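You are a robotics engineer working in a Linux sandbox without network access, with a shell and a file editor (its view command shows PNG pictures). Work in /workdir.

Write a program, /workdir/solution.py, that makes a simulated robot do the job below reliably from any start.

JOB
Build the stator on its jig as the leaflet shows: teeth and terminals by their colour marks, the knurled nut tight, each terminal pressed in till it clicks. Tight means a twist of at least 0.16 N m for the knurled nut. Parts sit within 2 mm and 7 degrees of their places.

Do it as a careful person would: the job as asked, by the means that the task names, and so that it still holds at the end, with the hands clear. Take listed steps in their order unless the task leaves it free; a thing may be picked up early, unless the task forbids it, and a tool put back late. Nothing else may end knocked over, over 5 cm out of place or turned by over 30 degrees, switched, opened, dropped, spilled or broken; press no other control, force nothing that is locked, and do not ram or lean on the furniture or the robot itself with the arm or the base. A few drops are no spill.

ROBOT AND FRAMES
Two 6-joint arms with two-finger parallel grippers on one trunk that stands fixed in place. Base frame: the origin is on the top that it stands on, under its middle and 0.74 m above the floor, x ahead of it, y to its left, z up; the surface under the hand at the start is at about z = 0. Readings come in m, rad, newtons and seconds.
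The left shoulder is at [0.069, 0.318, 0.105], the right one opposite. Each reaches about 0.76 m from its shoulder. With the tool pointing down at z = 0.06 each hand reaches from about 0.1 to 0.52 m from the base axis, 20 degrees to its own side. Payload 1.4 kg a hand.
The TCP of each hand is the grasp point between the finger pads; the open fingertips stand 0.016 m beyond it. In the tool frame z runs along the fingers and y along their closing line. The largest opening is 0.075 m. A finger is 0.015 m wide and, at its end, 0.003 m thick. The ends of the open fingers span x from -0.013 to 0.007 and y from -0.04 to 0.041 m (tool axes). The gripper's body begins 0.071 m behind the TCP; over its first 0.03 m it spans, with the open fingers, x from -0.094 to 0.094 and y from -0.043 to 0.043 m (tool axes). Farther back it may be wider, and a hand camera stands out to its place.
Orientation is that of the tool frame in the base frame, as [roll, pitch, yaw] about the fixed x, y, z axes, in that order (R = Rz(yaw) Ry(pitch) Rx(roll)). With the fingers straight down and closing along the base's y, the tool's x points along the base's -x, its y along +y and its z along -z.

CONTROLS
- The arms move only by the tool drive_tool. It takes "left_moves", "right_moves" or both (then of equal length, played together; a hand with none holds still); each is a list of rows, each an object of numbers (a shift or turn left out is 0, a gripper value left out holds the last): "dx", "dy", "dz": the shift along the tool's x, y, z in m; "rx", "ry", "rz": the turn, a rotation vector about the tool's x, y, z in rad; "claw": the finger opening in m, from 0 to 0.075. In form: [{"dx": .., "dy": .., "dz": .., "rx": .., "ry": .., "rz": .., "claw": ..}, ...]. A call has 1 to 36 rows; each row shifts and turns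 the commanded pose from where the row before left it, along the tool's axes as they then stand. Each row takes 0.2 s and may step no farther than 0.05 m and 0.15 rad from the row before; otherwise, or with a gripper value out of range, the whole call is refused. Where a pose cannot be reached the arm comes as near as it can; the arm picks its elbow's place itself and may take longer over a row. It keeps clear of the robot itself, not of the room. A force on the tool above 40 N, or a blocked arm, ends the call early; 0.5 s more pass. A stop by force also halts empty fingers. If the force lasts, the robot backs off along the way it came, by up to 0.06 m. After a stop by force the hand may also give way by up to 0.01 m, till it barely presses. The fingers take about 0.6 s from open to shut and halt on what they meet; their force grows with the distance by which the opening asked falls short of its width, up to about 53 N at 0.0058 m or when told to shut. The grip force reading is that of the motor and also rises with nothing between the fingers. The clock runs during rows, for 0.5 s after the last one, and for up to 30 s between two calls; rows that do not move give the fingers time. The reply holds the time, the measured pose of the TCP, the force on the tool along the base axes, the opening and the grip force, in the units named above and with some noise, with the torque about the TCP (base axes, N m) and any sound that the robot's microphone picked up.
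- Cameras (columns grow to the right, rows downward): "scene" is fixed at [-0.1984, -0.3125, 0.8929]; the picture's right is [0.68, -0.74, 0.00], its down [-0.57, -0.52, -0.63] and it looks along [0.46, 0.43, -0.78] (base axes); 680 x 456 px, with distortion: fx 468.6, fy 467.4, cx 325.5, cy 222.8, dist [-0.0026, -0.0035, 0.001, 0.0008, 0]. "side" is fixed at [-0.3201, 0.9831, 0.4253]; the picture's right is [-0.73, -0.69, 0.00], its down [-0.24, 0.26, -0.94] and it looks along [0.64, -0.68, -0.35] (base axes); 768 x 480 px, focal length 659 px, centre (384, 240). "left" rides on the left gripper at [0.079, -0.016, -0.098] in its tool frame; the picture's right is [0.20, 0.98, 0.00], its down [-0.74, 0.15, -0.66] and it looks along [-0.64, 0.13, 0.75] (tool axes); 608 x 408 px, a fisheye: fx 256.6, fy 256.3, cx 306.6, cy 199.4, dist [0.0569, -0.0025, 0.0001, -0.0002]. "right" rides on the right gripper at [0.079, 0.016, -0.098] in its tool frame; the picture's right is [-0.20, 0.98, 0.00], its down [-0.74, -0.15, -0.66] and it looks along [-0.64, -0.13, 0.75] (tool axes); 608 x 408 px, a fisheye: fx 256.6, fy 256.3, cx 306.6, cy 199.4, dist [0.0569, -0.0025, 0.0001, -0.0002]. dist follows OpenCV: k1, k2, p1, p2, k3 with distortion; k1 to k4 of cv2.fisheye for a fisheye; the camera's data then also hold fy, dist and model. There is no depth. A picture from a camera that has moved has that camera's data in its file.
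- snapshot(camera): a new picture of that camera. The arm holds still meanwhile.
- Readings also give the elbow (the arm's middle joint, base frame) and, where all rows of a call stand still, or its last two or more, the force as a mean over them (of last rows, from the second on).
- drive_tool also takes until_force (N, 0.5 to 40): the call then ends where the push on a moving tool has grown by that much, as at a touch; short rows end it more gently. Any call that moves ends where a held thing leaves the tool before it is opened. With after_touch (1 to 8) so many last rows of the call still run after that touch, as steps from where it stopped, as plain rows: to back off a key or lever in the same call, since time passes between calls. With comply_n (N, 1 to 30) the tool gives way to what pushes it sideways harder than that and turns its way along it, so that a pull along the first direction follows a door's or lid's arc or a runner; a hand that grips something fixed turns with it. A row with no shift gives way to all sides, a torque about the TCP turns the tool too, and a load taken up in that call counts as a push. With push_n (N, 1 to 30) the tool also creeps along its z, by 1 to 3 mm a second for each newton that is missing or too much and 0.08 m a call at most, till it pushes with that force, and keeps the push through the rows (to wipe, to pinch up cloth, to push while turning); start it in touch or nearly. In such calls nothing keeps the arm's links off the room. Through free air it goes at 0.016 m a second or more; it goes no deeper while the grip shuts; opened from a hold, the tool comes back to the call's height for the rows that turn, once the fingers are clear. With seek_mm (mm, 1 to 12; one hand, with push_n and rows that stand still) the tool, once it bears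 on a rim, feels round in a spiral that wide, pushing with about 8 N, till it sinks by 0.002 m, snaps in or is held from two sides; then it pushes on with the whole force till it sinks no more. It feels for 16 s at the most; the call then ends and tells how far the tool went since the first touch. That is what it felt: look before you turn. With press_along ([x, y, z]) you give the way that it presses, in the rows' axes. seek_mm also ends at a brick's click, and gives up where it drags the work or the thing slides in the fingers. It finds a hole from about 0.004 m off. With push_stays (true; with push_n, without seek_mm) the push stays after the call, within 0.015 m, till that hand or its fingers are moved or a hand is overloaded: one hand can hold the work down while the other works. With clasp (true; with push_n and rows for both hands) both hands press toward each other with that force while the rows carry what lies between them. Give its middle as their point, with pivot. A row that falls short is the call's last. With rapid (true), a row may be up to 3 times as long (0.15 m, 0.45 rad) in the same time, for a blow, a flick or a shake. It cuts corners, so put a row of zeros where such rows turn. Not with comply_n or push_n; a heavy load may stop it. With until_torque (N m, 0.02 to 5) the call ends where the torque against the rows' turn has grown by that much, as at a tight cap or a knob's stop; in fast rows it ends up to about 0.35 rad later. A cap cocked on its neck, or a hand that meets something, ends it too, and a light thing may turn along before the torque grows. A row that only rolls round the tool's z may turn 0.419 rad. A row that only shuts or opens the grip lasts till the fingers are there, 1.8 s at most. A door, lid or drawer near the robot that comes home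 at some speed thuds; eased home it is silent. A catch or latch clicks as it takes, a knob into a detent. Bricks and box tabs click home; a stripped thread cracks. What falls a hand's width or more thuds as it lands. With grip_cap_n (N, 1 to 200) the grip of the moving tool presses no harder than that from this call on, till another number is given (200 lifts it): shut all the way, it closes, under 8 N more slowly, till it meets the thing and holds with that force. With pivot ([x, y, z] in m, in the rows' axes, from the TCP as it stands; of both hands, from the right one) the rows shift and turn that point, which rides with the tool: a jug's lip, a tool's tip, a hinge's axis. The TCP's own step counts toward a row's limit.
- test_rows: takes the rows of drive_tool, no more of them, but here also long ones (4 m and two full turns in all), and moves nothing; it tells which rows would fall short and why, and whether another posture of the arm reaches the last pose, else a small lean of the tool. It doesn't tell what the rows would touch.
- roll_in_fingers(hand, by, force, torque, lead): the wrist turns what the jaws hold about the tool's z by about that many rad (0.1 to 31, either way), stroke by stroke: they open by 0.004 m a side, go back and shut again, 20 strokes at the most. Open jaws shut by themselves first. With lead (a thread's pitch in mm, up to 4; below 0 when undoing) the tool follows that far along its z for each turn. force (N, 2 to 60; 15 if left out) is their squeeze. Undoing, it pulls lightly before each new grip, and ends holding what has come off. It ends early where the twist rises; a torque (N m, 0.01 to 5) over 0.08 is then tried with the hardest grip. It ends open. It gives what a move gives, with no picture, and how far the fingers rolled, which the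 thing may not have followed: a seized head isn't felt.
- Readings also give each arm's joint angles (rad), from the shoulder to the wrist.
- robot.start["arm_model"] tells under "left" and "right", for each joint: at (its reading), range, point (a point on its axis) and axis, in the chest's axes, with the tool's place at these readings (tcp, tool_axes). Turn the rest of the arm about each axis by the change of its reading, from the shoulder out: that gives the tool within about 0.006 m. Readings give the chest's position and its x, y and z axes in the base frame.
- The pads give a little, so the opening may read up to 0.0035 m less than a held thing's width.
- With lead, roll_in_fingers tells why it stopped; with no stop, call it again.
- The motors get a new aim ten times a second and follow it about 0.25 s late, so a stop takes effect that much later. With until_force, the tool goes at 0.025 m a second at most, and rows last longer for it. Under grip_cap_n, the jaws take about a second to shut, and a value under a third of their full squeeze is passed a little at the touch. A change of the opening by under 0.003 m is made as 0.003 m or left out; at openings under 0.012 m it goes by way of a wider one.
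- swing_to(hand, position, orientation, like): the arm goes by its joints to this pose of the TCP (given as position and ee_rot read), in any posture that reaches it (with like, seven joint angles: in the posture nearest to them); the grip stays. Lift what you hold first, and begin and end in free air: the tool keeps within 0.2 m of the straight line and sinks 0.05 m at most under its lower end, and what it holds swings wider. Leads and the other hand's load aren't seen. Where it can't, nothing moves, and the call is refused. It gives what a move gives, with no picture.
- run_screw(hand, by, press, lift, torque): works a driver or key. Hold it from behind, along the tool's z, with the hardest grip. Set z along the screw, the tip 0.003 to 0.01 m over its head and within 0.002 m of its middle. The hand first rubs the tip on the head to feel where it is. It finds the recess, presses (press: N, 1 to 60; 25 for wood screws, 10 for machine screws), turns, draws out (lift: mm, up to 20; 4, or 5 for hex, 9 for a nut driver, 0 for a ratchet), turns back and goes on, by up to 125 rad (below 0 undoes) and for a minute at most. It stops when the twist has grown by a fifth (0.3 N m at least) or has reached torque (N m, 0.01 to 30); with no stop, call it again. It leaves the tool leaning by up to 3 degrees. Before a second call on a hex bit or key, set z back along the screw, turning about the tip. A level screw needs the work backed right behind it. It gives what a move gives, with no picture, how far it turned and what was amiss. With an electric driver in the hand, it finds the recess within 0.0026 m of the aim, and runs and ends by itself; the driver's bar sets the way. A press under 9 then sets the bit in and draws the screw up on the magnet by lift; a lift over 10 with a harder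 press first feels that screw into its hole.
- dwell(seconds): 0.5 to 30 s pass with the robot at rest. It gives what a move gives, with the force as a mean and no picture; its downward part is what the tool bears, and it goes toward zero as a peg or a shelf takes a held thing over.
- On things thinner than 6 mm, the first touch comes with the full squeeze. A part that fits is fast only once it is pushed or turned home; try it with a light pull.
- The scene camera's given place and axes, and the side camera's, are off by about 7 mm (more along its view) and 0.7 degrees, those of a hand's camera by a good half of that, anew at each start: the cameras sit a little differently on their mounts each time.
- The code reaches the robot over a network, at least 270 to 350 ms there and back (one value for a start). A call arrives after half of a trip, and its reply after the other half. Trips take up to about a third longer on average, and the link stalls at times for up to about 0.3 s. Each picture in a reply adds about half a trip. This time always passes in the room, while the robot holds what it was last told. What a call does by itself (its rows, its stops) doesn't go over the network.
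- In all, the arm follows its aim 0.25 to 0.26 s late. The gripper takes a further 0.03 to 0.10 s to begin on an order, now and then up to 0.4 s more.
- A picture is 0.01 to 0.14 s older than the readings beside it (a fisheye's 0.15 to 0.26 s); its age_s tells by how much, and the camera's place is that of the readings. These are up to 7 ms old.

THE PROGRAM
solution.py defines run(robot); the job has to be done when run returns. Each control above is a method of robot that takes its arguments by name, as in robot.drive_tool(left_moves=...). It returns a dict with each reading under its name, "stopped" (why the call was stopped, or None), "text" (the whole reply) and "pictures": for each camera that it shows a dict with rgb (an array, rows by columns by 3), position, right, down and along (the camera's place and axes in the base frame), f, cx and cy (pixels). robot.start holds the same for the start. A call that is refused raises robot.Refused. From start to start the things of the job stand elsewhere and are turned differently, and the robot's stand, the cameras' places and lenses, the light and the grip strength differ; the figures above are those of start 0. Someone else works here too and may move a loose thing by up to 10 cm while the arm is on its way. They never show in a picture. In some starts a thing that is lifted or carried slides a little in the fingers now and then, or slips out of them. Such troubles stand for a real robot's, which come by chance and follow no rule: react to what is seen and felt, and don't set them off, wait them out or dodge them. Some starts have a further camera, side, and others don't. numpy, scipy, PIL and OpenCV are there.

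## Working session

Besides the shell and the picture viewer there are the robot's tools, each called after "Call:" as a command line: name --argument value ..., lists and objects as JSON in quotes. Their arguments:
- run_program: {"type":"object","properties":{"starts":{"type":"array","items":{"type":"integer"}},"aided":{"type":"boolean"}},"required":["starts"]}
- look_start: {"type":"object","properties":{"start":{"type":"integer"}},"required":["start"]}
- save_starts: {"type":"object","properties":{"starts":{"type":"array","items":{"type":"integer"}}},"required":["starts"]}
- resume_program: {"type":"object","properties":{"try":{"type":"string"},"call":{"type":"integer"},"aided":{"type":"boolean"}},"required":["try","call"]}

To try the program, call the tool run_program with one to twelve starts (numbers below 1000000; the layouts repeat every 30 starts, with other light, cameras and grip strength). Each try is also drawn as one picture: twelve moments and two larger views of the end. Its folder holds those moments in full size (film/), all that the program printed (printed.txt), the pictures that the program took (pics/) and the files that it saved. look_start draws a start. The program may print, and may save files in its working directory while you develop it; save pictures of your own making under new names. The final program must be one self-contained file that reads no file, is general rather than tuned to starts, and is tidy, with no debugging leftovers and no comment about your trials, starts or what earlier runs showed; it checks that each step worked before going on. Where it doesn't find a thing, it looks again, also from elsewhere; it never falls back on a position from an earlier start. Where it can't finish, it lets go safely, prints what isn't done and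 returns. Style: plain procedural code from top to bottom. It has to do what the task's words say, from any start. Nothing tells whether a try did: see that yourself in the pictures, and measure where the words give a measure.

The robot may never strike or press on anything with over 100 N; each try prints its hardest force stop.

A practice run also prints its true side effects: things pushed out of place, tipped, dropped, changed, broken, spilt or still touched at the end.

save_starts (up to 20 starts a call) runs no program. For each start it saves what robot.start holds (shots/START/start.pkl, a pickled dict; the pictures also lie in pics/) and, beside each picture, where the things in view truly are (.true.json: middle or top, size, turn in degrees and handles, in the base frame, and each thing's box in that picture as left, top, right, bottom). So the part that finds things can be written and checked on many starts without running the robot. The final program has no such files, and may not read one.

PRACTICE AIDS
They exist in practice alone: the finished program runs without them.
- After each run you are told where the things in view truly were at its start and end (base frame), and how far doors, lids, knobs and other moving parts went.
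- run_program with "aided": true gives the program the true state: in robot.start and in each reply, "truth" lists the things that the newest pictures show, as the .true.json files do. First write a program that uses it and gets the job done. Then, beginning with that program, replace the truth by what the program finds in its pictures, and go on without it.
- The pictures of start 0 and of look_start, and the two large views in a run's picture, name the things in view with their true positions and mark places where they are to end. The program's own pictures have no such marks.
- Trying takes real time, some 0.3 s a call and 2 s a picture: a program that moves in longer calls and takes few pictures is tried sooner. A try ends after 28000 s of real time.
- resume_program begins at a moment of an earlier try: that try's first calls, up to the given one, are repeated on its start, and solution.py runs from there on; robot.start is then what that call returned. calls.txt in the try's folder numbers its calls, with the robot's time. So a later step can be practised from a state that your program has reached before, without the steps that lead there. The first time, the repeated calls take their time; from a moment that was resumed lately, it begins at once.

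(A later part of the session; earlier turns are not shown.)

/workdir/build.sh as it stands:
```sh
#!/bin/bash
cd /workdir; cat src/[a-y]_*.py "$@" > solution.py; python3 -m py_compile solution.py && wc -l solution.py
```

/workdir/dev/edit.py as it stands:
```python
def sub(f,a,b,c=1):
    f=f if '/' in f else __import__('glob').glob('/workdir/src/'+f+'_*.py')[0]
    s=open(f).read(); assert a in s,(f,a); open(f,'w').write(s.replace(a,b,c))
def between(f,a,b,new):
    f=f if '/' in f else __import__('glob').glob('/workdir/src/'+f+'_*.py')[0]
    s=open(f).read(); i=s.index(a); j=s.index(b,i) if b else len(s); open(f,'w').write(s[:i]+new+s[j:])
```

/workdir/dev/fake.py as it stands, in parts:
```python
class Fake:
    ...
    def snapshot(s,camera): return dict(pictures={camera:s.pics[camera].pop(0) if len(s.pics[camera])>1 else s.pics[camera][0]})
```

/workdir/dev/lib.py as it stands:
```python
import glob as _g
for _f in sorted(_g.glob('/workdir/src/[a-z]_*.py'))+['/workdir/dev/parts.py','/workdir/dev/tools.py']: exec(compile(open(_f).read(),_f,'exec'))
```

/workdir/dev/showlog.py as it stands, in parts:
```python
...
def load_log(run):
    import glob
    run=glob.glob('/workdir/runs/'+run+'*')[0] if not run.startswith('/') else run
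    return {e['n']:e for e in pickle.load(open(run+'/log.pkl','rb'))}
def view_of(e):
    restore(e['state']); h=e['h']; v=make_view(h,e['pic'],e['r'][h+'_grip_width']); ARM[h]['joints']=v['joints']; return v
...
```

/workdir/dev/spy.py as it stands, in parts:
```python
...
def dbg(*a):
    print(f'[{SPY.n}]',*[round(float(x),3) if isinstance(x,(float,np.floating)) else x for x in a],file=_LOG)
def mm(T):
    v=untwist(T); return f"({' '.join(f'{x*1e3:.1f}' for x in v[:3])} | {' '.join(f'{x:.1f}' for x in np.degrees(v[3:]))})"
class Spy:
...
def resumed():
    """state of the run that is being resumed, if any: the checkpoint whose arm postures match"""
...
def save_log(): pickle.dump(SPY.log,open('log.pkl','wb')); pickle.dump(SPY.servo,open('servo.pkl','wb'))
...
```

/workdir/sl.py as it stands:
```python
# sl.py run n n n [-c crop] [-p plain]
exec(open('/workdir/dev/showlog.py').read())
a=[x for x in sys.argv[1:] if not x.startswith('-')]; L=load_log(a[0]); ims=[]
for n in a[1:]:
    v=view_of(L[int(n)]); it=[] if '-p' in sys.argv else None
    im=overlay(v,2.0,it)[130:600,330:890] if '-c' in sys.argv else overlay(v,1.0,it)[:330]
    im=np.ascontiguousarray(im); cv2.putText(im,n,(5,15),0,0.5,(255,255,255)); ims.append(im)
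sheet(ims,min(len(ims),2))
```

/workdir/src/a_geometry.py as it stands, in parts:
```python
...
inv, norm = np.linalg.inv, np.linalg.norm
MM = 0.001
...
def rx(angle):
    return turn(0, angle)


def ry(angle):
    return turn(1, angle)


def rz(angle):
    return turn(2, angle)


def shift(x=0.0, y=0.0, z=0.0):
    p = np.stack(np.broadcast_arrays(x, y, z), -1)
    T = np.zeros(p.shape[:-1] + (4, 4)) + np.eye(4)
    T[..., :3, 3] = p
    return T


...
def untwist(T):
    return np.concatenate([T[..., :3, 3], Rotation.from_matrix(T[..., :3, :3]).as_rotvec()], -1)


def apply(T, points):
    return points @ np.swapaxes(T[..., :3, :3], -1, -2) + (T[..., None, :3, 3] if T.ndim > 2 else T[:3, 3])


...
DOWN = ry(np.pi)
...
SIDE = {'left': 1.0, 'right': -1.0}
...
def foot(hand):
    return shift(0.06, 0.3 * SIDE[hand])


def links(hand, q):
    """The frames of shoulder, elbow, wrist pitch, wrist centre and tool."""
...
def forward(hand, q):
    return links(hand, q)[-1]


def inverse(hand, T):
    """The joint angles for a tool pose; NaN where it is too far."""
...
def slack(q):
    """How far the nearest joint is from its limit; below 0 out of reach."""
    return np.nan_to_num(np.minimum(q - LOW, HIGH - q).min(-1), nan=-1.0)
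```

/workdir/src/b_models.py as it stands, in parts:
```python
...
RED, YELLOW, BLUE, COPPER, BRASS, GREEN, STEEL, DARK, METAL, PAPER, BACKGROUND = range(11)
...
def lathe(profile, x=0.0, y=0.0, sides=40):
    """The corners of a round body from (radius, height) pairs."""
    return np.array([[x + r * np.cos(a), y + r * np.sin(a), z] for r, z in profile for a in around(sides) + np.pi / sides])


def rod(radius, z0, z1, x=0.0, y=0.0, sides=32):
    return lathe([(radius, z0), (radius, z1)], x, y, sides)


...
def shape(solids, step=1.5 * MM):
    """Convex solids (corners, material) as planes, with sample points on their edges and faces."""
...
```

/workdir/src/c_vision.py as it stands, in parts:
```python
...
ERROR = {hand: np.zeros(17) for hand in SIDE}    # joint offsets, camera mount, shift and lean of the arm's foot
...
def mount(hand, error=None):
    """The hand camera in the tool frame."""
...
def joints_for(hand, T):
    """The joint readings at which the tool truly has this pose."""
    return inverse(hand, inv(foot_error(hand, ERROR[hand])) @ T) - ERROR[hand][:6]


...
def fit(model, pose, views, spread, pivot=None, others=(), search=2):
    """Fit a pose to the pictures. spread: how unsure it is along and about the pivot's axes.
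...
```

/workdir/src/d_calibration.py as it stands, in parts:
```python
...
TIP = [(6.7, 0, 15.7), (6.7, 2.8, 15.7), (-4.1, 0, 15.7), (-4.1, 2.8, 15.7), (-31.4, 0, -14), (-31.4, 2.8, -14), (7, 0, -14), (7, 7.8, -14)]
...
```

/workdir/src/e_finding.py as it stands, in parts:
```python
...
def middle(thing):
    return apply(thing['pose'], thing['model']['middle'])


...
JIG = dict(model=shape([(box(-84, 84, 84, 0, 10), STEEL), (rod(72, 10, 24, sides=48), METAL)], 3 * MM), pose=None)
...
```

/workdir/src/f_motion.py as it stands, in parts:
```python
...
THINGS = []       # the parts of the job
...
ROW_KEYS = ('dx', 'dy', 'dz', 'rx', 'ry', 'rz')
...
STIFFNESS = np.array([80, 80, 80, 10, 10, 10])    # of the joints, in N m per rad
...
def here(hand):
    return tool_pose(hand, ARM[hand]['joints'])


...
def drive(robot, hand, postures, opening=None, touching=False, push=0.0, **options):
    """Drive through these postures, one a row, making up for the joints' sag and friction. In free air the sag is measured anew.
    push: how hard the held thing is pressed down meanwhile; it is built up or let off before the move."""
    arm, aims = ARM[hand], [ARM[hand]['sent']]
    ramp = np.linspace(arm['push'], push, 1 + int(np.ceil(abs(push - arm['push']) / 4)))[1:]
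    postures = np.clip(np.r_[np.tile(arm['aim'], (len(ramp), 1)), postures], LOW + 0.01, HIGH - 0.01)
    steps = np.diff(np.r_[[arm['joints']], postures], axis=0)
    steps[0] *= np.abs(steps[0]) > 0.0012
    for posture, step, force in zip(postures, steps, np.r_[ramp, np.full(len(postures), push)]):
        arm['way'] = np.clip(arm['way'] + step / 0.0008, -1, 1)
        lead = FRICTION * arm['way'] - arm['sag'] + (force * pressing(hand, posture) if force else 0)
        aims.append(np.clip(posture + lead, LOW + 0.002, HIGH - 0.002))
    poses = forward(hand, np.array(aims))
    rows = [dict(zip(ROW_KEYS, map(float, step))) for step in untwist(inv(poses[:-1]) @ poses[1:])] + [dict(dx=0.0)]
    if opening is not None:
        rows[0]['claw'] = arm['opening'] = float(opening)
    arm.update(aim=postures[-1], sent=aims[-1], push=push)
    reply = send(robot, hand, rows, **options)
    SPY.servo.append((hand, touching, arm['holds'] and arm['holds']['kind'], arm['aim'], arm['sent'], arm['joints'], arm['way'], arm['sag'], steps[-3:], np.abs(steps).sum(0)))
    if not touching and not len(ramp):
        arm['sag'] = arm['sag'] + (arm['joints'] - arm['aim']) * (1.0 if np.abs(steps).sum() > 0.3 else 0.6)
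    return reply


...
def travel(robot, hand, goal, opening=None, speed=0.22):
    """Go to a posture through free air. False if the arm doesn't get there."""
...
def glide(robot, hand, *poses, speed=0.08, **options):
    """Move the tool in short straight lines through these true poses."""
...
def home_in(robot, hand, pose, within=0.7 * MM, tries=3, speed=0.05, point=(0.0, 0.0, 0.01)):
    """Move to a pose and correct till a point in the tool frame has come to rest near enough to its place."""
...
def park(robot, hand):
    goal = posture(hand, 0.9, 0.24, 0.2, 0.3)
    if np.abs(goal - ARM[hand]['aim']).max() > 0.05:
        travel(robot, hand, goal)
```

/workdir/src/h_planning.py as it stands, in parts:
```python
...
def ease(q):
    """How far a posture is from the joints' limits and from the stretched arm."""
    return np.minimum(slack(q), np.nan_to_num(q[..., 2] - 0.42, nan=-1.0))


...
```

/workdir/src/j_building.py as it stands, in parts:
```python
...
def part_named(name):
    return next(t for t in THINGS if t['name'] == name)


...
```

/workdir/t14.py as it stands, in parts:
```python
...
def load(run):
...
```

```bash
cd /workdir; export OMP_NUM_THREADS=1; python3 sl.py 024 786 791 798 804 -p; python3 - <<'E'
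exec(open('/workdir/dev/showlog.py').read())
S=pickle.load(open('runs/024_start2/servo.pkl','rb'))
for s in S:
    h,touch,holds,aim,sent,j,way,sag,_,_=s
    T=forward(h,j)
    if h=='right' and T[1,3]<-0.36 and T[2,3]<0.04 and T[0,3]<0.25:
        print(holds,T[:3,3].round(3),T[:3,2].round(2),j.round(2),((j-sent)*1e3).round(),round(sent[2]+0.51*sent[3]+0.25*np.exp(-sent[5]**2),2))
E
```

```text
terminal [ 0.182 -0.387  0.036] [ 0.12  0.13 -0.98] [-1.11 -0.44  2.57  1.08  1.4   1.54] [ 3. -3. -2.  4. -0. -0.] 3.14
terminal [ 0.183 -0.386  0.023] [ 0.22  0.19 -0.96] [-1.23 -0.36  2.62  1.    1.3   1.42] [ 37. -25. -22.  32.  29.  39.] 3.17
terminal [ 0.183 -0.386  0.023] [ 0.22  0.19 -0.96] [-1.23 -0.36  2.62  1.    1.3   1.42] [0. 0. 0. 0. 0. 0.] 3.16
terminal [ 0.183 -0.386  0.022] [ 0.22  0.19 -0.96] [-1.23 -0.36  2.62  1.    1.3   1.42] [0. 0. 0. 0. 0. 0.] 3.16
None [ 0.189 -0.385  0.038] [ 0.54  0.34 -0.77] [-1.07 -0.44  2.55  1.07  0.88 -1.53] [ 1. -1. -5.  2.  2. -1.] 3.13
None [ 0.189 -0.383  0.03 ] [ 0.54  0.34 -0.77] [-1.06 -0.43  2.58  1.03  0.88 -1.54] [-1. -1. -8. 10.  3. -7.] 3.14
None [ 0.188 -0.384  0.015] [ 0.55  0.34 -0.76] [-1.08 -0.4   2.63  0.96  0.87 -1.54] [-10.  -2.  -9.  18.  -3. -16.] 3.15
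None [ 0.188 -0.383  0.015] [ 0.54  0.34 -0.77] [-1.06 -0.41  2.63  0.95  0.88 -1.52] [-11.  -6.  -9.  20.  -7.  -2.] 3.14
None [ 0.189 -0.384  0.015] [ 0.54  0.34 -0.77] [-1.07 -0.4   2.63  0.95  0.88 -1.53] [-12.  -5. -12.  23.   2.   5.] 3.14
terminal [ 0.19  -0.386  0.036] [ 0.55  0.33 -0.77] [-1.07 -0.44  2.57  1.05  0.88 -1.54] [ -3.   5.   9. -11.   3.  -2.] 3.12
terminal [ 0.174 -0.393  0.039] [ 0.09  0.1  -0.99] [-0.58 -0.39  2.47  1.05  1.43 -1.06] [ 1.  0. -0.  0.  0. -4.] 3.08
terminal [ 0.179 -0.389  0.019] [ 0.02  0.07 -1.  ] [-0.48 -0.29  2.5   0.96  1.5  -0.98] [-2. -5. -8. 12. -2. -2.] 3.09
terminal [ 0.179 -0.39   0.019] [ 0.02  0.07 -1.  ] [-0.49 -0.3   2.5   0.95  1.5  -0.97] [  4. -24. -39.  61.  -6.   8.] 3.09
terminal [ 0.179 -0.39   0.02 ] [ 0.03  0.07 -1.  ] [-0.49 -0.3   2.5   0.95  1.49 -0.97] [ 4.  1. -1.  5.  5.  1.] 3.08
None [ 0.179 -0.388  0.032] [ 0.54  0.35 -0.76] [-1.15 -0.4   2.57  1.1   0.88 -1.67] [ 6. -2. -4.  1.  3. 10.] 3.15
None [ 0.177 -0.386  0.018] [ 0.54  0.35 -0.76] [-1.16 -0.37  2.61  1.05  0.88 -1.69] [-6. -4. -4. 14. -2. -8.] 3.16
None [ 0.177 -0.386  0.016] [ 0.53  0.36 -0.77] [-1.15 -0.37  2.61  1.03  0.88 -1.67] [-3.  3. -3.  7. -3. -3.] 3.15
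None [ 0.178 -0.387  0.018] [ 0.54  0.35 -0.77] [-1.15 -0.38  2.61  1.04  0.88 -1.68] [ 9. -0. -1. -2.  5.  5.] 3.16
None [ 0.143 -0.441  0.039] [ 0.5   0.44 -0.74] [-1.69  0.25  2.28  1.2   1.11  0.67] [ 15.  -7.  -5.   2. -10.  13.] 3.06
None [ 0.142 -0.435  0.031] [ 0.5   0.44 -0.74] [-1.7   0.26  2.31  1.17  1.11  0.67] [ 5. -9. -3.  5.  0.  4.] 3.07
None [ 0.142 -0.435  0.029] [ 0.51  0.44 -0.74] [-1.7   0.27  2.32  1.15  1.1   0.66] [  4. -44. -19.  61.  -8.  -1.] 3.05
None [ 0.142 -0.435  0.029] [ 0.52  0.44 -0.73] [-1.7   0.28  2.31  1.16  1.1   0.65] [ -4. -60. -30.  97. -24. -20.] 3.04
None [ 0.142 -0.436  0.028] [ 0.52  0.44 -0.73] [-1.7   0.28  2.31  1.15  1.1   0.65] [ -9. -74. -40. 127. -31. -28.] 3.03
None [ 0.143 -0.436  0.029] [ 0.51  0.45 -0.74] [-1.69  0.28  2.31  1.16  1.1   0.66] [ -4. -11. -13.  50. -31. -29.] 3.04
None [ 0.139 -0.434  0.025] [ 0.42  0.41 -0.81] [-1.66  0.19  2.34  1.12  1.18  0.74] [-0.  0.  0. 14. -5. -3.] 3.05
None [ 0.139 -0.44   0.031] [ 0.44  0.39 -0.81] [-1.67  0.18  2.32  1.13  1.16  0.73] [ 3.  3.  5. -3.  4.  0.] 3.04
None [ 0.141 -0.44   0.026] [ 0.47  0.36 -0.8 ] [-1.7   0.17  2.36  1.09  1.14  0.78] [ 3.  5. -5.  8.  4. -6.] 3.06
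None [ 0.141 -0.438  0.027] [ 0.48  0.36 -0.8 ] [-1.7   0.16  2.37  1.09  1.13  0.77] [-4.  6. -0. -6.  2. -3.] 3.07
None [ 0.142 -0.439  0.023] [ 0.48  0.36 -0.8 ] [-1.71  0.18  2.37  1.08  1.12  0.78] [ -9. -24. -18.  48.  -5.  -5.] 3.05
None [ 0.142 -0.439  0.022] [ 0.49  0.36 -0.79] [-1.71  0.19  2.37  1.07  1.12  0.77] [-19. -29. -29.  71. -22.  -5.] 3.05
None [ 0.141 -0.44   0.021] [ 0.49  0.36 -0.79] [-1.71  0.19  2.37  1.07  1.12  0.77] [-25. -36. -37.  90. -28. -16.] 3.04
terminal [ 0.143 -0.439  0.023] [ 0.46  0.36 -0.81] [-1.68  0.16  2.37  1.08  1.14  0.79] [  3.  10.   1.  -5. -12.  -2.] 3.05
terminal [ 0.177 -0.398  0.037] [ 0.47  0.31 -0.82] [-1.54 -0.13  2.56  1.05  1.07  1.03] [-2. -4. -2. -2.  4. -1.] 3.19
terminal [ 0.177 -0.398  0.026] [ 0.49  0.32 -0.81] [-1.55 -0.08  2.59  0.99  1.05  1.02] [-2. -2. -5.  4.  2. -2.] 3.19
terminal [ 0.178 -0.396  0.02 ] [ 0.49  0.33 -0.81] [-1.54 -0.05  2.6   0.96  1.05  1.03] [ -7.  -6. -12.  24. -10.  -5.] 3.18
terminal [ 0.179 -0.396  0.021] [ 0.49  0.33 -0.81] [-1.54 -0.04  2.6   0.96  1.05  1.03] [-0.  9.  2. -3. -0. -3.] 3.18
None [ 0.166 -0.401  0.039] [ 0.54  0.35 -0.76] [-1.26 -0.35  2.51  1.19  0.9  -1.8 ] [ 4.  5. -9.  2.  4.  8.] 3.14
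None [ 0.164 -0.402  0.04 ] [ 0.55  0.36 -0.75] [-1.29 -0.32  2.5   1.22  0.89 -1.84] [ 3. -5. -5.  2.  6.  4.] 3.13
None [ 0.166 -0.401  0.032] [ 0.57  0.35 -0.74] [-1.3  -0.32  2.53  1.17  0.87 -1.86] [  6. -10.  -2.  -1.   2.   8.] 3.14
None [ 0.164 -0.4    0.017] [ 0.56  0.36 -0.74] [-1.3  -0.28  2.57  1.11  0.88 -1.86] [ 1. -4. -5.  8. -6. -0.] 3.15
```

View /workdir/v/a.png

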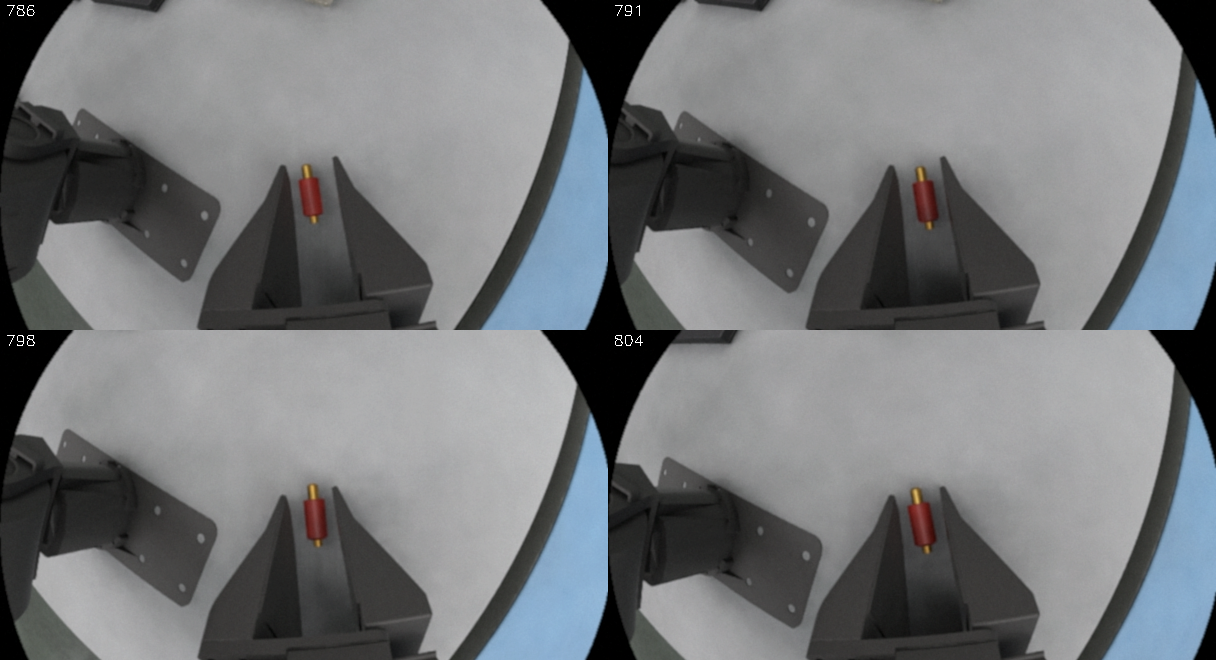

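```bash
cd /workdir; export OMP_NUM_THREADS=1; python3 - <<'E'
exec(open('/workdir/dev/showlog.py').read())
h='right'
for q,err in (([-1.7,0.28,2.31,1.15,1.1,0.65],[-9,-74,-40,127,-31,-28]),([-1.71,0.19,2.37,1.07,1.12,0.77],[-25,-36,-37,90,-28,-16]),([-0.49,-0.3,2.5,0.95,1.5,-0.97],[4,-24,-39,61,-6,8])):
    q=np.array(q); fr=links(h,q); base=foot(h)@rz(-SIDE[h]*q[0]); B=inv(base)
    print('cam',(B@fr[4]@mount(h))[:3,3].round(3),'wrist',(B@fr[3])[:3,3].round(3),'pitch',(B@fr[2])[:3,3].round(3),'tcp',(B@fr[4])[:3,3].round(3))
    tau=np.array(err)*1e-3*STIFFNESS
    for name,p in (('tip',[0,0,0.015]),('tipL',[0,0.012,0.015]),('tipR',[0,-0.012,0.015]),('cam',[0.09,0.016,-0.1]),('rackL',[-0.044,0.04,-0.08]),('rackR',[-0.044,-0.04,-0.08])):
        P=np.array([apply(forward(h,q+1e-5*e),np.array(p)) for e in np.eye(7,6)]); J=(P[:6]-P[6])/1e-5
        w=1/np.array([.5,.5,.5,.1,.1,.1]); F,res,_,_=np.linalg.lstsq(J*w[:,None],tau*w,rcond=None); print('  ',name,F.round(1),res.round(1))
E
grep -E "^\[(78[89]|79[0-4]|80[1-5])\]" runs/024_start2/debug.txt | cut -c1-260; sed -n '786,792p' runs/024_start2/calls.txt | cut -c1-200
```

```text
cam [0.146 0.109 0.152] wrist [0.231 0.    0.12 ] pitch [0.272 0.    0.181] tcp [0.125 0.099 0.028]
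   tip [-13.9  -8.   19. ] [58.3]
   tipL [-14.6  -6.8  18.8] [57.3]
   tipR [-13.1  -9.1  19. ] [61.3]
   cam [-1.3  1.4  8.8] [148.9]
   rackL [-11.3   1.6  22.3] [28.1]
   rackR [-2.5 -9.4 21.4] [74.3]
cam [0.143 0.117 0.146] wrist [0.22  0.    0.127] pitch [ 0.255 -0.     0.192] tcp [0.128 0.1   0.022]
   tip [-11.6  -5.3  16.3] [2.]
   tipL [-12.2  -4.4  16.3] [1.3]
   tipR [-10.9  -6.2  16.3] [3.6]
   cam [-5.8 -1.2  6.1] [69.3]
   rackL [-10.3   2.3  17.9] [3.4]
   rackR [-2.5 -5.9 16.3] [33.1]
cam [ 0.091 -0.087  0.114] wrist [ 0.175 -0.     0.188] pitch [ 0.175 -0.     0.262] tcp [ 0.148 -0.024  0.019]
   tip [ 0.5  2.4 16. ] [0.2]
   tipL [ 0.8  1.6 16. ] [0.1]
   tipR [ 0.3  3.2 16. ] [0.4]
   cam [5.  4.3 7.7] [44.8]
   rackL [-1.8 -2.6 15.2] [6.3]
   rackR [-4.3  5.7 15. ] [6.4]
[788]    home [ 0.4  0.5 13.2]
[789]    home [-0.1  0.6 13.2]
[790]    home [ 0.  -0.1 12. ]
[791] inspect red terminal 0.503 0.978 (1.9 0.2 0.3 | -0.2 0.0 -0.0)
[791] grip off (-8.6 -0.1 10.5 | 0.6 -0.8 0.0)
[792]   call drive_tool right {} t 1492.7 F [0.1, 0.0, 0.6] w 0.0 {'stopped': 'stopped in row 1 (right hand): the force on the tool passed its limit at 40 N (the readings are from after the stop); the commanded pose is now the measured one', 'stops so far': '1
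[792] shut 0.0 43.9
[793]   call drive_tool right {} t 1494.1 F [0.1, 0.5, 1.0] w 0.024 {'stops so far': '1, the hardest at 40 N'}
[794]   call drive_tool right {} t 1495.7 F [-1.8, 3.5, 13.5] w 0.024 {'stops so far': '1, the hardest at 40 N'}
[794] MISHAP the fingers missed the red terminal
[794] PLAN right red terminal [ 0.141 -0.449  0.006] lying 6 None [ 0.19  -0.4    0.006]
[801]   call drive_tool right {} t 1506.0 F [-4.5, -0.6, 10.1] w 0.024 {'stops so far': '1, the hardest at 40 N'}
[801]    home [ 0.1 -1.   8.9]
[802]   call drive_tool right {} t 1507.4 F [-8.2, -2.6, 14.2] w 0.024 {'stops so far': '1, the hardest at 40 N'}
[802]    home [-0.  -1.1  8.4]
[803]   call drive_tool right {} t 1508.8 F [-10.3, -2.4, 18.1] w 0.024 {'stops so far': '1, the hardest at 40 N'}
[803]    home [ 0.  -1.6  7.6]
[804] inspect red terminal 0.596 0.978 (0.0 0.4 0.1 | -1.1 -0.0 -0.0)
[804] grip off (-2.7 -1.1 7.0 | 1.1 -0.6 -1.4)
[805]   call drive_tool right {} t 1511.0 F [-7.4, -3.4, 15.4] w 0.011 {'stops so far': '1, the hardest at 40 N'}
[805] shut 0.011 57.7
786 1484.2 s snapshot
787 1486.2 s drive_tool
788 1487.8 s drive_tool
789 1489.2 s drive_tool
790 1490.9 s drive_tool
791 1491.2 s snapshot
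792 1492.7 s drive_tool
```

```bash
cd /workdir; cat > dev/e16.py <<'E'
def run(robot):
    robot=Spy(robot)
    try:
        resumed(); hand='left'
        dbg([(t['name'],middle(t).round(3)) for t in THINGS if not t['fitted']])
        park(robot,'right')
        for deg in (0,-20,-27,-33,-40,-46,30,42,50,56,62):
            R=ry(-np.radians(deg))@DOWN; low=apply(R,np.array(TIP)*MM)[:,2].min()
            at=lambda z: foot(hand)@rz(0.5)@shift(0.25 if deg<0 else 0.38,0,z-low)@R
            if slack(joints_for(hand,at(0.0)))<0.02: dbg('skip',deg); continue
            travel(robot,hand,joints_for(hand,at(0.04)),0.02); home_in(robot,hand,at(0.03))
            for z in np.arange(0.025,-0.012,-0.004):
                r=glide(robot,hand,at(z),speed=0.03,touching=True); got=apply(here(hand),np.array(TIP)*MM)[:,2].min()
                if got-z>0.0045: break
            dbg('TILT',deg,'tips at',round(got*1e3,1),'asked',round(z*1e3,1),r[hand+'_ft_force'],r[hand+'_moment'],mm(inv(at(got))@here(hand)))
            if deg in (-40,56): robot.snapshot(camera='scene') if False else robot.r.snapshot(camera='scene')
            glide(robot,hand,at(0.04))
    except Exception:
        import traceback; dbg(traceback.format_exc())
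    finally: save_log()
E
./build.sh dev/spy.py dev/e16.py
```

```text
1870 solution.py
```

Call:
resume_program --try "024_start2" --call 645 --aided true

```text
start 2: the program ran to its end; ended at 1329 s after 65 calls; force stops 0; side effects: none; picture: runs/026_start2/film.png
truly, at the start (base frame, m): red wound tooth middle [0.06, -0.123, 0.031], turned -10.0 degrees; red wound tooth middle [0.368, 0.187, 0.031], turned -6.0 degrees; yellow wound tooth middle [0.406, -0.209, 0.031], turned 67.0 degrees; yellow wound tooth middle [0.134, 0.163, 0.031], turned 54.0 degrees; blue wound tooth middle [0.398, -0.113, 0.031], turned 127.0 degrees; blue wound tooth middle [0.144, 0.264, 0.031], turned -148.0 degrees; red wound tooth middle [0.371, 0.138, 0.031], turned -49.0 degrees; red wound tooth middle [0.133, -0.117, 0.031], turned 14.0 degrees; yellow wound tooth middle [0.389, 0.065, 0.031], turned 100.0 degrees; yellow wound tooth middle [0.454, -0.163, 0.031], turned 37.0 degrees; blue wound tooth middle [0.428, -0.056, 0.031], turned 51.0 degrees; blue wound tooth middle [0.395, -0.161, 0.031], turned -24.0 degrees; stator sleeve middle [0.358, 0.463, 0.015], turned -155.0 degrees; centring mandrel middle [0.405, 0.308, 0.041], turned -67.0 degrees; connection board middle [0.522, -0.323, 0.008], turned -111.0 degrees; knurled nut middle [0.354, -0.222, 0.01], turned -104.0 degrees
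truly, at the end (base frame, m): red wound tooth middle [0.319, -0.004, 0.046], turned -45.0 degrees; red wound tooth middle [0.261, 0.054, 0.046], turned 135.0 degrees; yellow wound tooth middle [0.25, 0.014, 0.046], turned -164.0 degrees; yellow wound tooth middle [0.33, 0.035, 0.046], turned 14.0 degrees; blue wound tooth middle [0.279, -0.015, 0.046], turned -104.0 degrees; blue wound tooth middle [0.319, 0.054, 0.046], turned 45.0 degrees; red wound tooth middle [0.279, 0.065, 0.046], turned 106.0 degrees; red wound tooth middle [0.3, -0.015, 0.046], turned -75.0 degrees; yellow wound tooth middle [0.329, 0.014, 0.046], turned -15.0 degrees; yellow wound tooth middle [0.25, 0.035, 0.046], turned 165.0 degrees; blue wound tooth middle [0.301, 0.065, 0.046], turned 75.0 degrees; blue wound tooth middle [0.261, -0.004, 0.046], turned -134.0 degrees; stator sleeve middle [0.291, 0.025, 0.039], turned 90.0 degrees; centring mandrel middle [0.29, 0.026, 0.065], turned -55.0 degrees; connection board middle [0.29, 0.025, 0.084], turned -89.0 degrees; knurled nut middle [0.29, 0.026, 0.102], turned -70.0 degrees
```

```bash
cd /workdir; grep -E "TILT|skip|Trace|Error|call" runs/026_start2/debug.txt | cut -c1-260
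```

```text
[658] TILT 0 tips at 2.2 asked -3.0 [0.9, 0.5, 3.9] [-0.02, 0.08, -0.02] (-1.0 0.4 -0.1 | 0.0 -0.5 0.0)
[670] TILT -20 tips at 3.2 asked -3.0 [2.7, -0.2, 6.7] [0.01, 0.05, 0.01] (-1.5 0.5 -0.6 | 0.1 -0.3 -0.0)
[683] TILT -27 tips at 3.6 asked -3.0 [1.6, 0.8, 5.8] [0.01, 0.11, -0.06] (-0.4 0.1 -0.2 | 0.4 0.1 0.0)
[691] TILT -33 tips at 22.5 asked 17.0 [-0.8, -0.4, 0.0] [0.01, 0.02, 0.0] (4.1 -0.2 2.9 | -0.0 1.7 0.1)
[706] TILT -40 tips at 3.5 asked -3.0 [1.9, 2.2, 9.1] [0.33, -0.65, 0.0] (-11.5 -0.1 -10.5 | 0.2 -5.5 0.0)
[707] skip -46
[708] Traceback (most recent call last):
  File "solution.py", line 1810, in call
```

```bash
cd /workdir; tail -8 runs/026_start2/debug.txt | cut -c1-260; export OMP_NUM_THREADS=1; python3 - <<'E'
exec(open('/workdir/dev/showlog.py').read())
for deg in (-20,-27,-33,-40,-46):
    R=ry(-np.radians(deg))@DOWN
    print(deg,[ (r,round(float(ease(inverse('left',foot('left')@shift(r,0,0.03)@R))),2)) for r in (0.1,0.13,0.16,0.19,0.22,0.25,0.3,0.35,0.4)])
    print('  side',[ (r,round(float(ease(inverse('left',foot('left')@shift(r,0,0.03)@rz(1.3)@R))),2)) for r in (0.1,0.13,0.16,0.19,0.22,0.25,0.3,0.35,0.4)])
E
```

```text
    r=getattr(s.r,name)(**k); s.n+=1
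           ~~~~~~~~~~~~^^
Refused: row 1 steps farther than a row can; nothing moved

-20 [(0.1, 0.39), (0.13, 0.39), (0.16, 0.37), (0.19, 0.35), (0.22, 0.31), (0.25, 0.26), (0.3, 0.15), (0.35, -0.01), (0.4, -1.0)]
  side [(0.1, 0.42), (0.13, 0.46), (0.16, 0.49), (0.19, 0.5), (0.22, 0.5), (0.25, 0.49), (0.3, 0.44), (0.35, 0.36), (0.4, 0.24)]
-27 [(0.1, 0.34), (0.13, 0.32), (0.16, 0.3), (0.19, 0.25), (0.22, 0.2), (0.25, 0.14), (0.3, 0.01), (0.35, -0.2), (0.4, -1.0)]
  side [(0.1, 0.4), (0.13, 0.43), (0.16, 0.45), (0.19, 0.45), (0.22, 0.45), (0.25, 0.43), (0.3, 0.38), (0.35, 0.29), (0.4, 0.16)]
-33 [(0.1, 0.3), (0.13, 0.27), (0.16, 0.23), (0.19, 0.18), (0.22, 0.12), (0.25, 0.05), (0.3, -0.11), (0.35, -0.39), (0.4, -1.0)]
  side [(0.1, 0.38), (0.13, 0.4), (0.16, 0.41), (0.19, 0.41), (0.22, 0.4), (0.25, 0.38), (0.3, 0.32), (0.35, 0.23), (0.4, 0.09)]
-40 [(0.1, 0.25), (0.13, 0.2), (0.16, 0.15), (0.19, 0.09), (0.22, 0.02), (0.25, -0.07), (0.3, -0.25), (0.35, -1.0), (0.4, -1.0)]
  side [(0.1, 0.36), (0.13, 0.36), (0.16, 0.36), (0.19, 0.35), (0.22, 0.34), (0.25, 0.31), (0.3, 0.24), (0.35, 0.14), (0.4, -0.01)]
-46 [(0.1, 0.2), (0.13, 0.15), (0.16, 0.08), (0.19, 0.01), (0.22, -0.07), (0.25, -0.16), (0.3, -0.38), (0.35, -1.0), (0.4, -1.0)]
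  side [(0.1, 0.33), (0.13, 0.33), (0.16, 0.32), (0.19, 0.3), (0.22, 0.28), (0.25, 0.24), (0.3, 0.17), (0.35, 0.06), (0.4, -0.11)]
```

```bash
cd /workdir; python3 - <<'E'
exec(open('/workdir/dev/edit.py').read())
sub('f',"""    rows = [dict(zip(ROW_KEYS, map(float, step))) for step in untwist(inv(poses[:-1]) @ poses[1:])] + [dict(dx=0.0)]
""","""    steps_of_tool = untwist(inv(poses[:-1]) @ poses[1:])
    pieces = np.ceil(np.maximum(norm(steps_of_tool[:, :3], axis=1) / 0.049, norm(steps_of_tool[:, 3:], axis=1) / 0.149) + 1e-9).astype(int)
    poses = forward(hand, np.concatenate([aims[:1]] + [np.linspace(a, b, n + (n > 1) + 1)[1:] for a, b, n in zip(aims, aims[1:], pieces)]))
    rows = [dict(zip(ROW_KEYS, map(float, step))) for step in untwist(inv(poses[:-1]) @ poses[1:])] + [dict(dx=0.0)]
""")
sub('f',"""        arm['sag'] = arm['sag'] + (arm['joints'] - arm['aim']) * (1.0 if np.abs(steps).sum() > 0.3 else 0.6)
""","""        arm['sag'] = np.clip(arm['sag'] + (arm['joints'] - arm['aim']) * (1.0 if np.abs(steps).sum() > 0.3 else 0.6), -0.035, 0.035)
""")
s=open('dev/e16.py').read()
s=s.replace("(0,-20,-27,-33,-40,-46,30,42,50,56,62)","(-20,-27,-33,-40,-46,30,42,50,56,62)").replace("shift(0.25 if deg<0 else 0.38,0,z-low)@R","shift(0.25 if deg<0 else 0.38,0,z-low)@rz(1.3*(deg<0))@R")
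open('dev/e16.py','w').write(s)
E
./build.sh dev/spy.py dev/e16.py
```

```text
1873 solution.py
```

Call:
resume_program --try "024_start2" --call 645 --aided true

```text
start 2: the program ran to its end; ended at 1404 s after 114 calls; force stops 0; side effects: none; picture: runs/027_start2/film.png
truly, at the start (base frame, m): red wound tooth middle [0.06, -0.123, 0.031], turned -10.0 degrees; red wound tooth middle [0.368, 0.187, 0.031], turned -6.0 degrees; yellow wound tooth middle [0.406, -0.209, 0.031], turned 67.0 degrees; yellow wound tooth middle [0.134, 0.163, 0.031], turned 54.0 degrees; blue wound tooth middle [0.398, -0.113, 0.031], turned 127.0 degrees; blue wound tooth middle [0.144, 0.264, 0.031], turned -148.0 degrees; red wound tooth middle [0.371, 0.138, 0.031], turned -49.0 degrees; red wound tooth middle [0.133, -0.117, 0.031], turned 14.0 degrees; yellow wound tooth middle [0.389, 0.065, 0.031], turned 100.0 degrees; yellow wound tooth middle [0.454, -0.163, 0.031], turned 37.0 degrees; blue wound tooth middle [0.428, -0.056, 0.031], turned 51.0 degrees; blue wound tooth middle [0.395, -0.161, 0.031], turned -24.0 degrees; stator sleeve middle [0.358, 0.463, 0.015], turned -155.0 degrees; centring mandrel middle [0.405, 0.308, 0.041], turned -67.0 degrees; connection board middle [0.522, -0.323, 0.008], turned -111.0 degrees; knurled nut middle [0.354, -0.222, 0.01], turned -104.0 degrees
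truly, at the end (base frame, m): red wound tooth middle [0.261, 0.054, 0.046], turned 135.0 degrees; yellow wound tooth middle [0.25, 0.014, 0.046], turned -164.0 degrees; blue wound tooth middle [0.279, -0.015, 0.046], turned -104.0 degrees; red wound tooth middle [0.3, -0.015, 0.046], turned -75.0 degrees; yellow wound tooth middle [0.25, 0.035, 0.046], turned 165.0 degrees; blue wound tooth middle [0.261, -0.004, 0.046], turned -134.0 degrees; stator sleeve middle [0.291, 0.025, 0.039], turned 90.0 degrees; centring mandrel middle [0.29, 0.026, 0.065], turned -55.0 degrees; connection board middle [0.29, 0.025, 0.084], turned -89.0 degrees; knurled nut middle [0.29, 0.026, 0.102], turned -70.0 degrees; red terminal middle [0.13, -0.446, 0.006], turned 37.0 degrees; yellow terminal middle [0.201, -0.282, 0.006], turned 102.0 degrees; blue terminal middle [0.426, -0.389, 0.006], turned -4.0 degrees; terminal holder middle [0.27, -0.34, 0.008], turned -90.0 degrees; black tooth tray middle [0.26, 0.225, 0.007], turned -90.0 degrees; black tooth tray middle [0.26, -0.175, 0.007], turned -90.0 degrees
```

```bash
cd /workdir; grep -E "TILT|skip|Trace|Error|call" runs/027_start2/debug.txt | cut -c1-260
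```

```text
[658] TILT -20 tips at 3.6 asked -3.0 [-0.7, 0.9, 7.0] [0.05, 0.07, -0.03] (-0.9 -1.5 -0.4 | 0.3 0.1 0.1)
[671] TILT -27 tips at 4.3 asked -3.0 [-1.5, 2.5, 6.1] [0.05, 0.02, 0.01] (-0.6 -1.1 -0.3 | 0.2 -0.0 0.0)
[684] TILT -33 tips at 4.6 asked -3.0 [-1.0, 0.7, 5.8] [0.04, 0.02, -0.02] (-0.5 -0.8 -0.3 | 0.5 0.4 -0.2)
[694] TILT -40 tips at 7.8 asked 1.0 [-1.1, -0.2, 4.7] [0.67, -0.07, 0.23] (0.1 -0.6 0.0 | -0.1 -0.1 0.1)
[701] TILT -46 tips at 19.6 asked 13.0 [-0.7, -1.0, 5.2] [0.52, 0.04, -0.01] (-0.2 0.3 -0.2 | 0.1 0.0 0.1)
[713] TILT 30 tips at 2.8 asked -3.0 [-2.6, -1.2, 5.6] [-0.05, 0.13, 0.09] (0.1 -0.4 -0.1 | -0.1 0.1 0.0)
[726] TILT 42 tips at 3.5 asked -3.0 [-2.5, -1.3, 7.5] [0.03, 0.21, 0.03] (-0.4 0.9 0.4 | -0.2 -0.2 -0.0)
[738] TILT 50 tips at 3.4 asked -3.0 [-7.2, -5.1, 12.0] [-0.02, 0.33, 0.08] (0.5 -0.7 -0.4 | 0.1 -0.8 0.2)
[749] TILT 56 tips at 12.1 asked 5.0 [-6.0, -0.8, 15.5] [-1.24, 2.05, -0.3] (0.1 -0.7 -0.2 | 0.1 -0.2 0.1)
[756] TILT 62 tips at 28.5 asked 21.0 [-6.8, -2.6, 16.5] [-1.47, 2.58, -0.21] (-0.4 0.6 0.7 | 0.3 -0.1 -0.2)
```

```bash
cd /workdir; export OMP_NUM_THREADS=1; cat > t47.py <<'E'
exec(open('/workdir/dev/showlog.py').read())
L=load_log('024')
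items=[(648,'blue'),(654,'blue'),(708,'yellow'),(714,'yellow'),(720,'yellow'),(723,'yellow'),(727,'yellow'),(786,'red'),(791,'red'),(798,'red'),(804,'red'),(815,'red'),(738,'yellow'),(665,'blue')]
def model(c,p):
    pin,top,stub,r,rp,rs,ch=p
    return shape([(lathe([(r,pin),(r,top-ch),(r-ch,top)],sides=20),c),(lathe([(rp-0.8,0),(rp,0.8),(rp,pin)],sides=12),BRASS),(rod(rs,top,stub,sides=12),BRASS)],0.8*MM)
for p0 in ([8,30,35,6,2.4,2.2,1.0],[8,30,34.5,5.8,2.4,2.1,1.0],[8.3,30.8,35.5,6,2.4,2.2,1.0]):
  S=[]
  for n,name in items:
    v=view_of(L[n]); t=part_named(name+' terminal'); m=model(t['colour'],p0); pose=t['pose']@shift(z=-0.002); pose[2,3]=0.008
    res=[fit(m,P,[v],[.006,.006,.006,.005,.005,.1],search=3) for P in (pose,pose@shift(z=0.039)@rx(np.pi))]
    P,s=max(res,key=lambda r:r[1]); S.append(s)
    print(n,v['hand'],name,[round(float(r[1]),2) for r in res],(apply(P,np.array([0,0,0.015]))*1e3).round(1),v['joints'].round(1))
  print(np.mean(S))
print({h:(ERROR[h]*1e3).round() for h in SIDE}); print(JIG['pose'][:3,3])
E
python3 t47.py
```

```text
648 right blue [0.64, 0.66] [ 440.1 -379.4    7.3] [-0.2  0.7  1.3  1.2  1.5 -0.2]
654 right blue [0.59, 0.63] [ 438.3 -379.9   10.2] [-0.2  0.7  1.4  1.2  1.6 -0.2]
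708 right yellow [0.69, 0.65] [ 206.4 -278.9    6.7] [ 0.1 -0.4  2.5  1.2  1.4 -1.6]
714 left yellow [0.6, 0.62] [ 209.  -279.7    9. ] [1.4 0.9 1.  0.5 1.6 0. ]
720 left yellow [0.57, 0.62] [ 206.3 -280.9    8.7] [1.4 0.9 1.  0.5 1.6 0. ]
723 right yellow [0.69, 0.68] [ 208.  -278.3    6.9] [ 0.2 -0.4  2.5  1.2  1.4 -1.6]
727 right yellow [0.69, 0.62] [ 208.1 -278.9    7.6] [ 0.2 -0.4  2.6  1.   1.4 -1.6]
786 right red [0.74, 0.63] [ 142.2 -447.8    9.4] [-1.7  0.3  2.3  1.2  1.1  0.7]
791 right red [0.58, 0.51] [ 142.  -448.1    6.5] [-1.7  0.3  2.3  1.1  1.1  0.7]
798 right red [0.68, 0.61] [ 142.6 -450.3    9.9] [-1.7  0.2  2.3  1.1  1.2  0.7]
804 right red [0.65, 0.58] [ 142.8 -451.     8.8] [-1.7  0.2  2.4  1.1  1.1  0.8]
815 right red [0.78, 0.68] [ 178.2 -405.3    8.4] [-1.5 -0.1  2.5  1.1  1.   1. ]
738 right yellow [0.7, 0.68] [ 196.8 -389.3    8.3] [-0.5 -0.3  2.4  1.1  1.5 -1. ]
665 right blue [0.62, 0.74] [ 194.8 -390.8    6.3] [-1.3 -0.4  2.6  1.1  1.3  1.4]
0.6765442862410295
648 right blue [0.63, 0.67] [ 438.1 -379.1   10.6] [-0.2  0.7  1.3  1.2  1.5 -0.2]
654 right blue [0.59, 0.65] [ 436.9 -379.6   12.4] [-0.2  0.7  1.4  1.2  1.6 -0.2]
708 right yellow [0.72, 0.66] [ 206.6 -280.9    9. ] [ 0.1 -0.4  2.5  1.2  1.4 -1.6]
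714 left yellow [0.61, 0.64] [ 207.8 -276.9   10.4] [1.4 0.9 1.  0.5 1.6 0. ]
720 left yellow [0.6, 0.63] [ 205.3 -278.5   10. ] [1.4 0.9 1.  0.5 1.6 0. ]
723 right yellow [0.7, 0.66] [ 208.1 -280.2    9.3] [ 0.2 -0.4  2.5  1.2  1.4 -1.6]
727 right yellow [0.69, 0.63] [ 208.2 -280.7    9.5] [ 0.2 -0.4  2.6  1.   1.4 -1.6]
786 right red [0.77, 0.62] [ 142.3 -448.2   12.2] [-1.7  0.3  2.3  1.2  1.1  0.7]
791 right red [0.63, 0.55] [ 142.1 -448.4    9.7] [-1.7  0.3  2.3  1.1  1.1  0.7]
798 right red [0.75, 0.61] [ 142.8 -450.5   12.2] [-1.7  0.2  2.3  1.1  1.2  0.7]
804 right red [0.74, 0.63] [ 143.  -451.1   11.3] [-1.7  0.2  2.4  1.1  1.1  0.8]
815 right red [0.79, 0.63] [ 178.4 -405.4   10.9] [-1.5 -0.1  2.5  1.1  1.   1. ]
738 right yellow [0.72, 0.71] [ 195. -390.   11.] [-0.5 -0.3  2.4  1.1  1.5 -1. ]
665 right blue [0.64, 0.76] [ 195.4 -390.8    9.1] [-1.3 -0.4  2.6  1.1  1.3  1.4]
0.7049541713413868
648 right blue [0.64, 0.69] [ 440.2 -379.4    7.6] [-0.2  0.7  1.3  1.2  1.5 -0.2]
654 right blue [0.59, 0.66] [ 439.5 -380.1    9.2] [-0.2  0.7  1.4  1.2  1.6 -0.2]
708 right yellow [0.72, 0.66] [ 206.2 -277.6    5.7] [ 0.1 -0.4  2.5  1.2  1.4 -1.6]
714 left yellow [0.6, 0.62] [ 209.1 -279.8    8.7] [1.4 0.9 1.  0.5 1.6 0. ]
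720 left yellow [0.6, 0.62] [ 206.6 -281.5    8.1] [1.4 0.9 1.  0.5 1.6 0. ]
723 right yellow [0.68, 0.65] [ 207.8 -277.     5.9] [ 0.2 -0.4  2.5  1.2  1.4 -1.6]
727 right yellow [0.7, 0.63] [ 207.9 -277.6    6.9] [ 0.2 -0.4  2.6  1.   1.4 -1.6]
786 right red [0.77, 0.65] [ 142.4 -447.4    8.1] [-1.7  0.3  2.3  1.2  1.1  0.7]
791 right red [0.59, 0.53] [ 142.3 -447.8    5.6] [-1.7  0.3  2.3  1.1  1.1  0.7]
798 right red [0.73, 0.63] [ 142.8 -450.     8.6] [-1.7  0.2  2.3  1.1  1.2  0.7]
804 right red [0.74, 0.63] [ 143.  -450.6    7.7] [-1.7  0.2  2.4  1.1  1.1  0.8]
815 right red [0.8, 0.65] [ 178.4 -404.9    6.9] [-1.5 -0.1  2.5  1.1  1.   1. ]
738 right yellow [0.72, 0.71] [ 197.7 -388.8    7.5] [-0.5 -0.3  2.4  1.1  1.5 -1. ]
665 right blue [0.66, 0.78] [ 194.1 -391.     5. ] [-1.3 -0.4  2.6  1.1  1.3  1.4]
0.7013727511236861
{'left': array([-40.,  20.,  21.,  68., -15., -18.,  -1.,   0.,   3.,   6.,   9., -10.,   3.,   5.,   2.,  10., -20.]), 'right': array([ 36.,  -7.,  -4., -39., -11.,   4.,  -1.,   3.,   2.,   3.,  -5.,  -5.,  -3.,  -5.,   3., -17.,  -4.])}
[0.2832 0.0313 0.    ]
```

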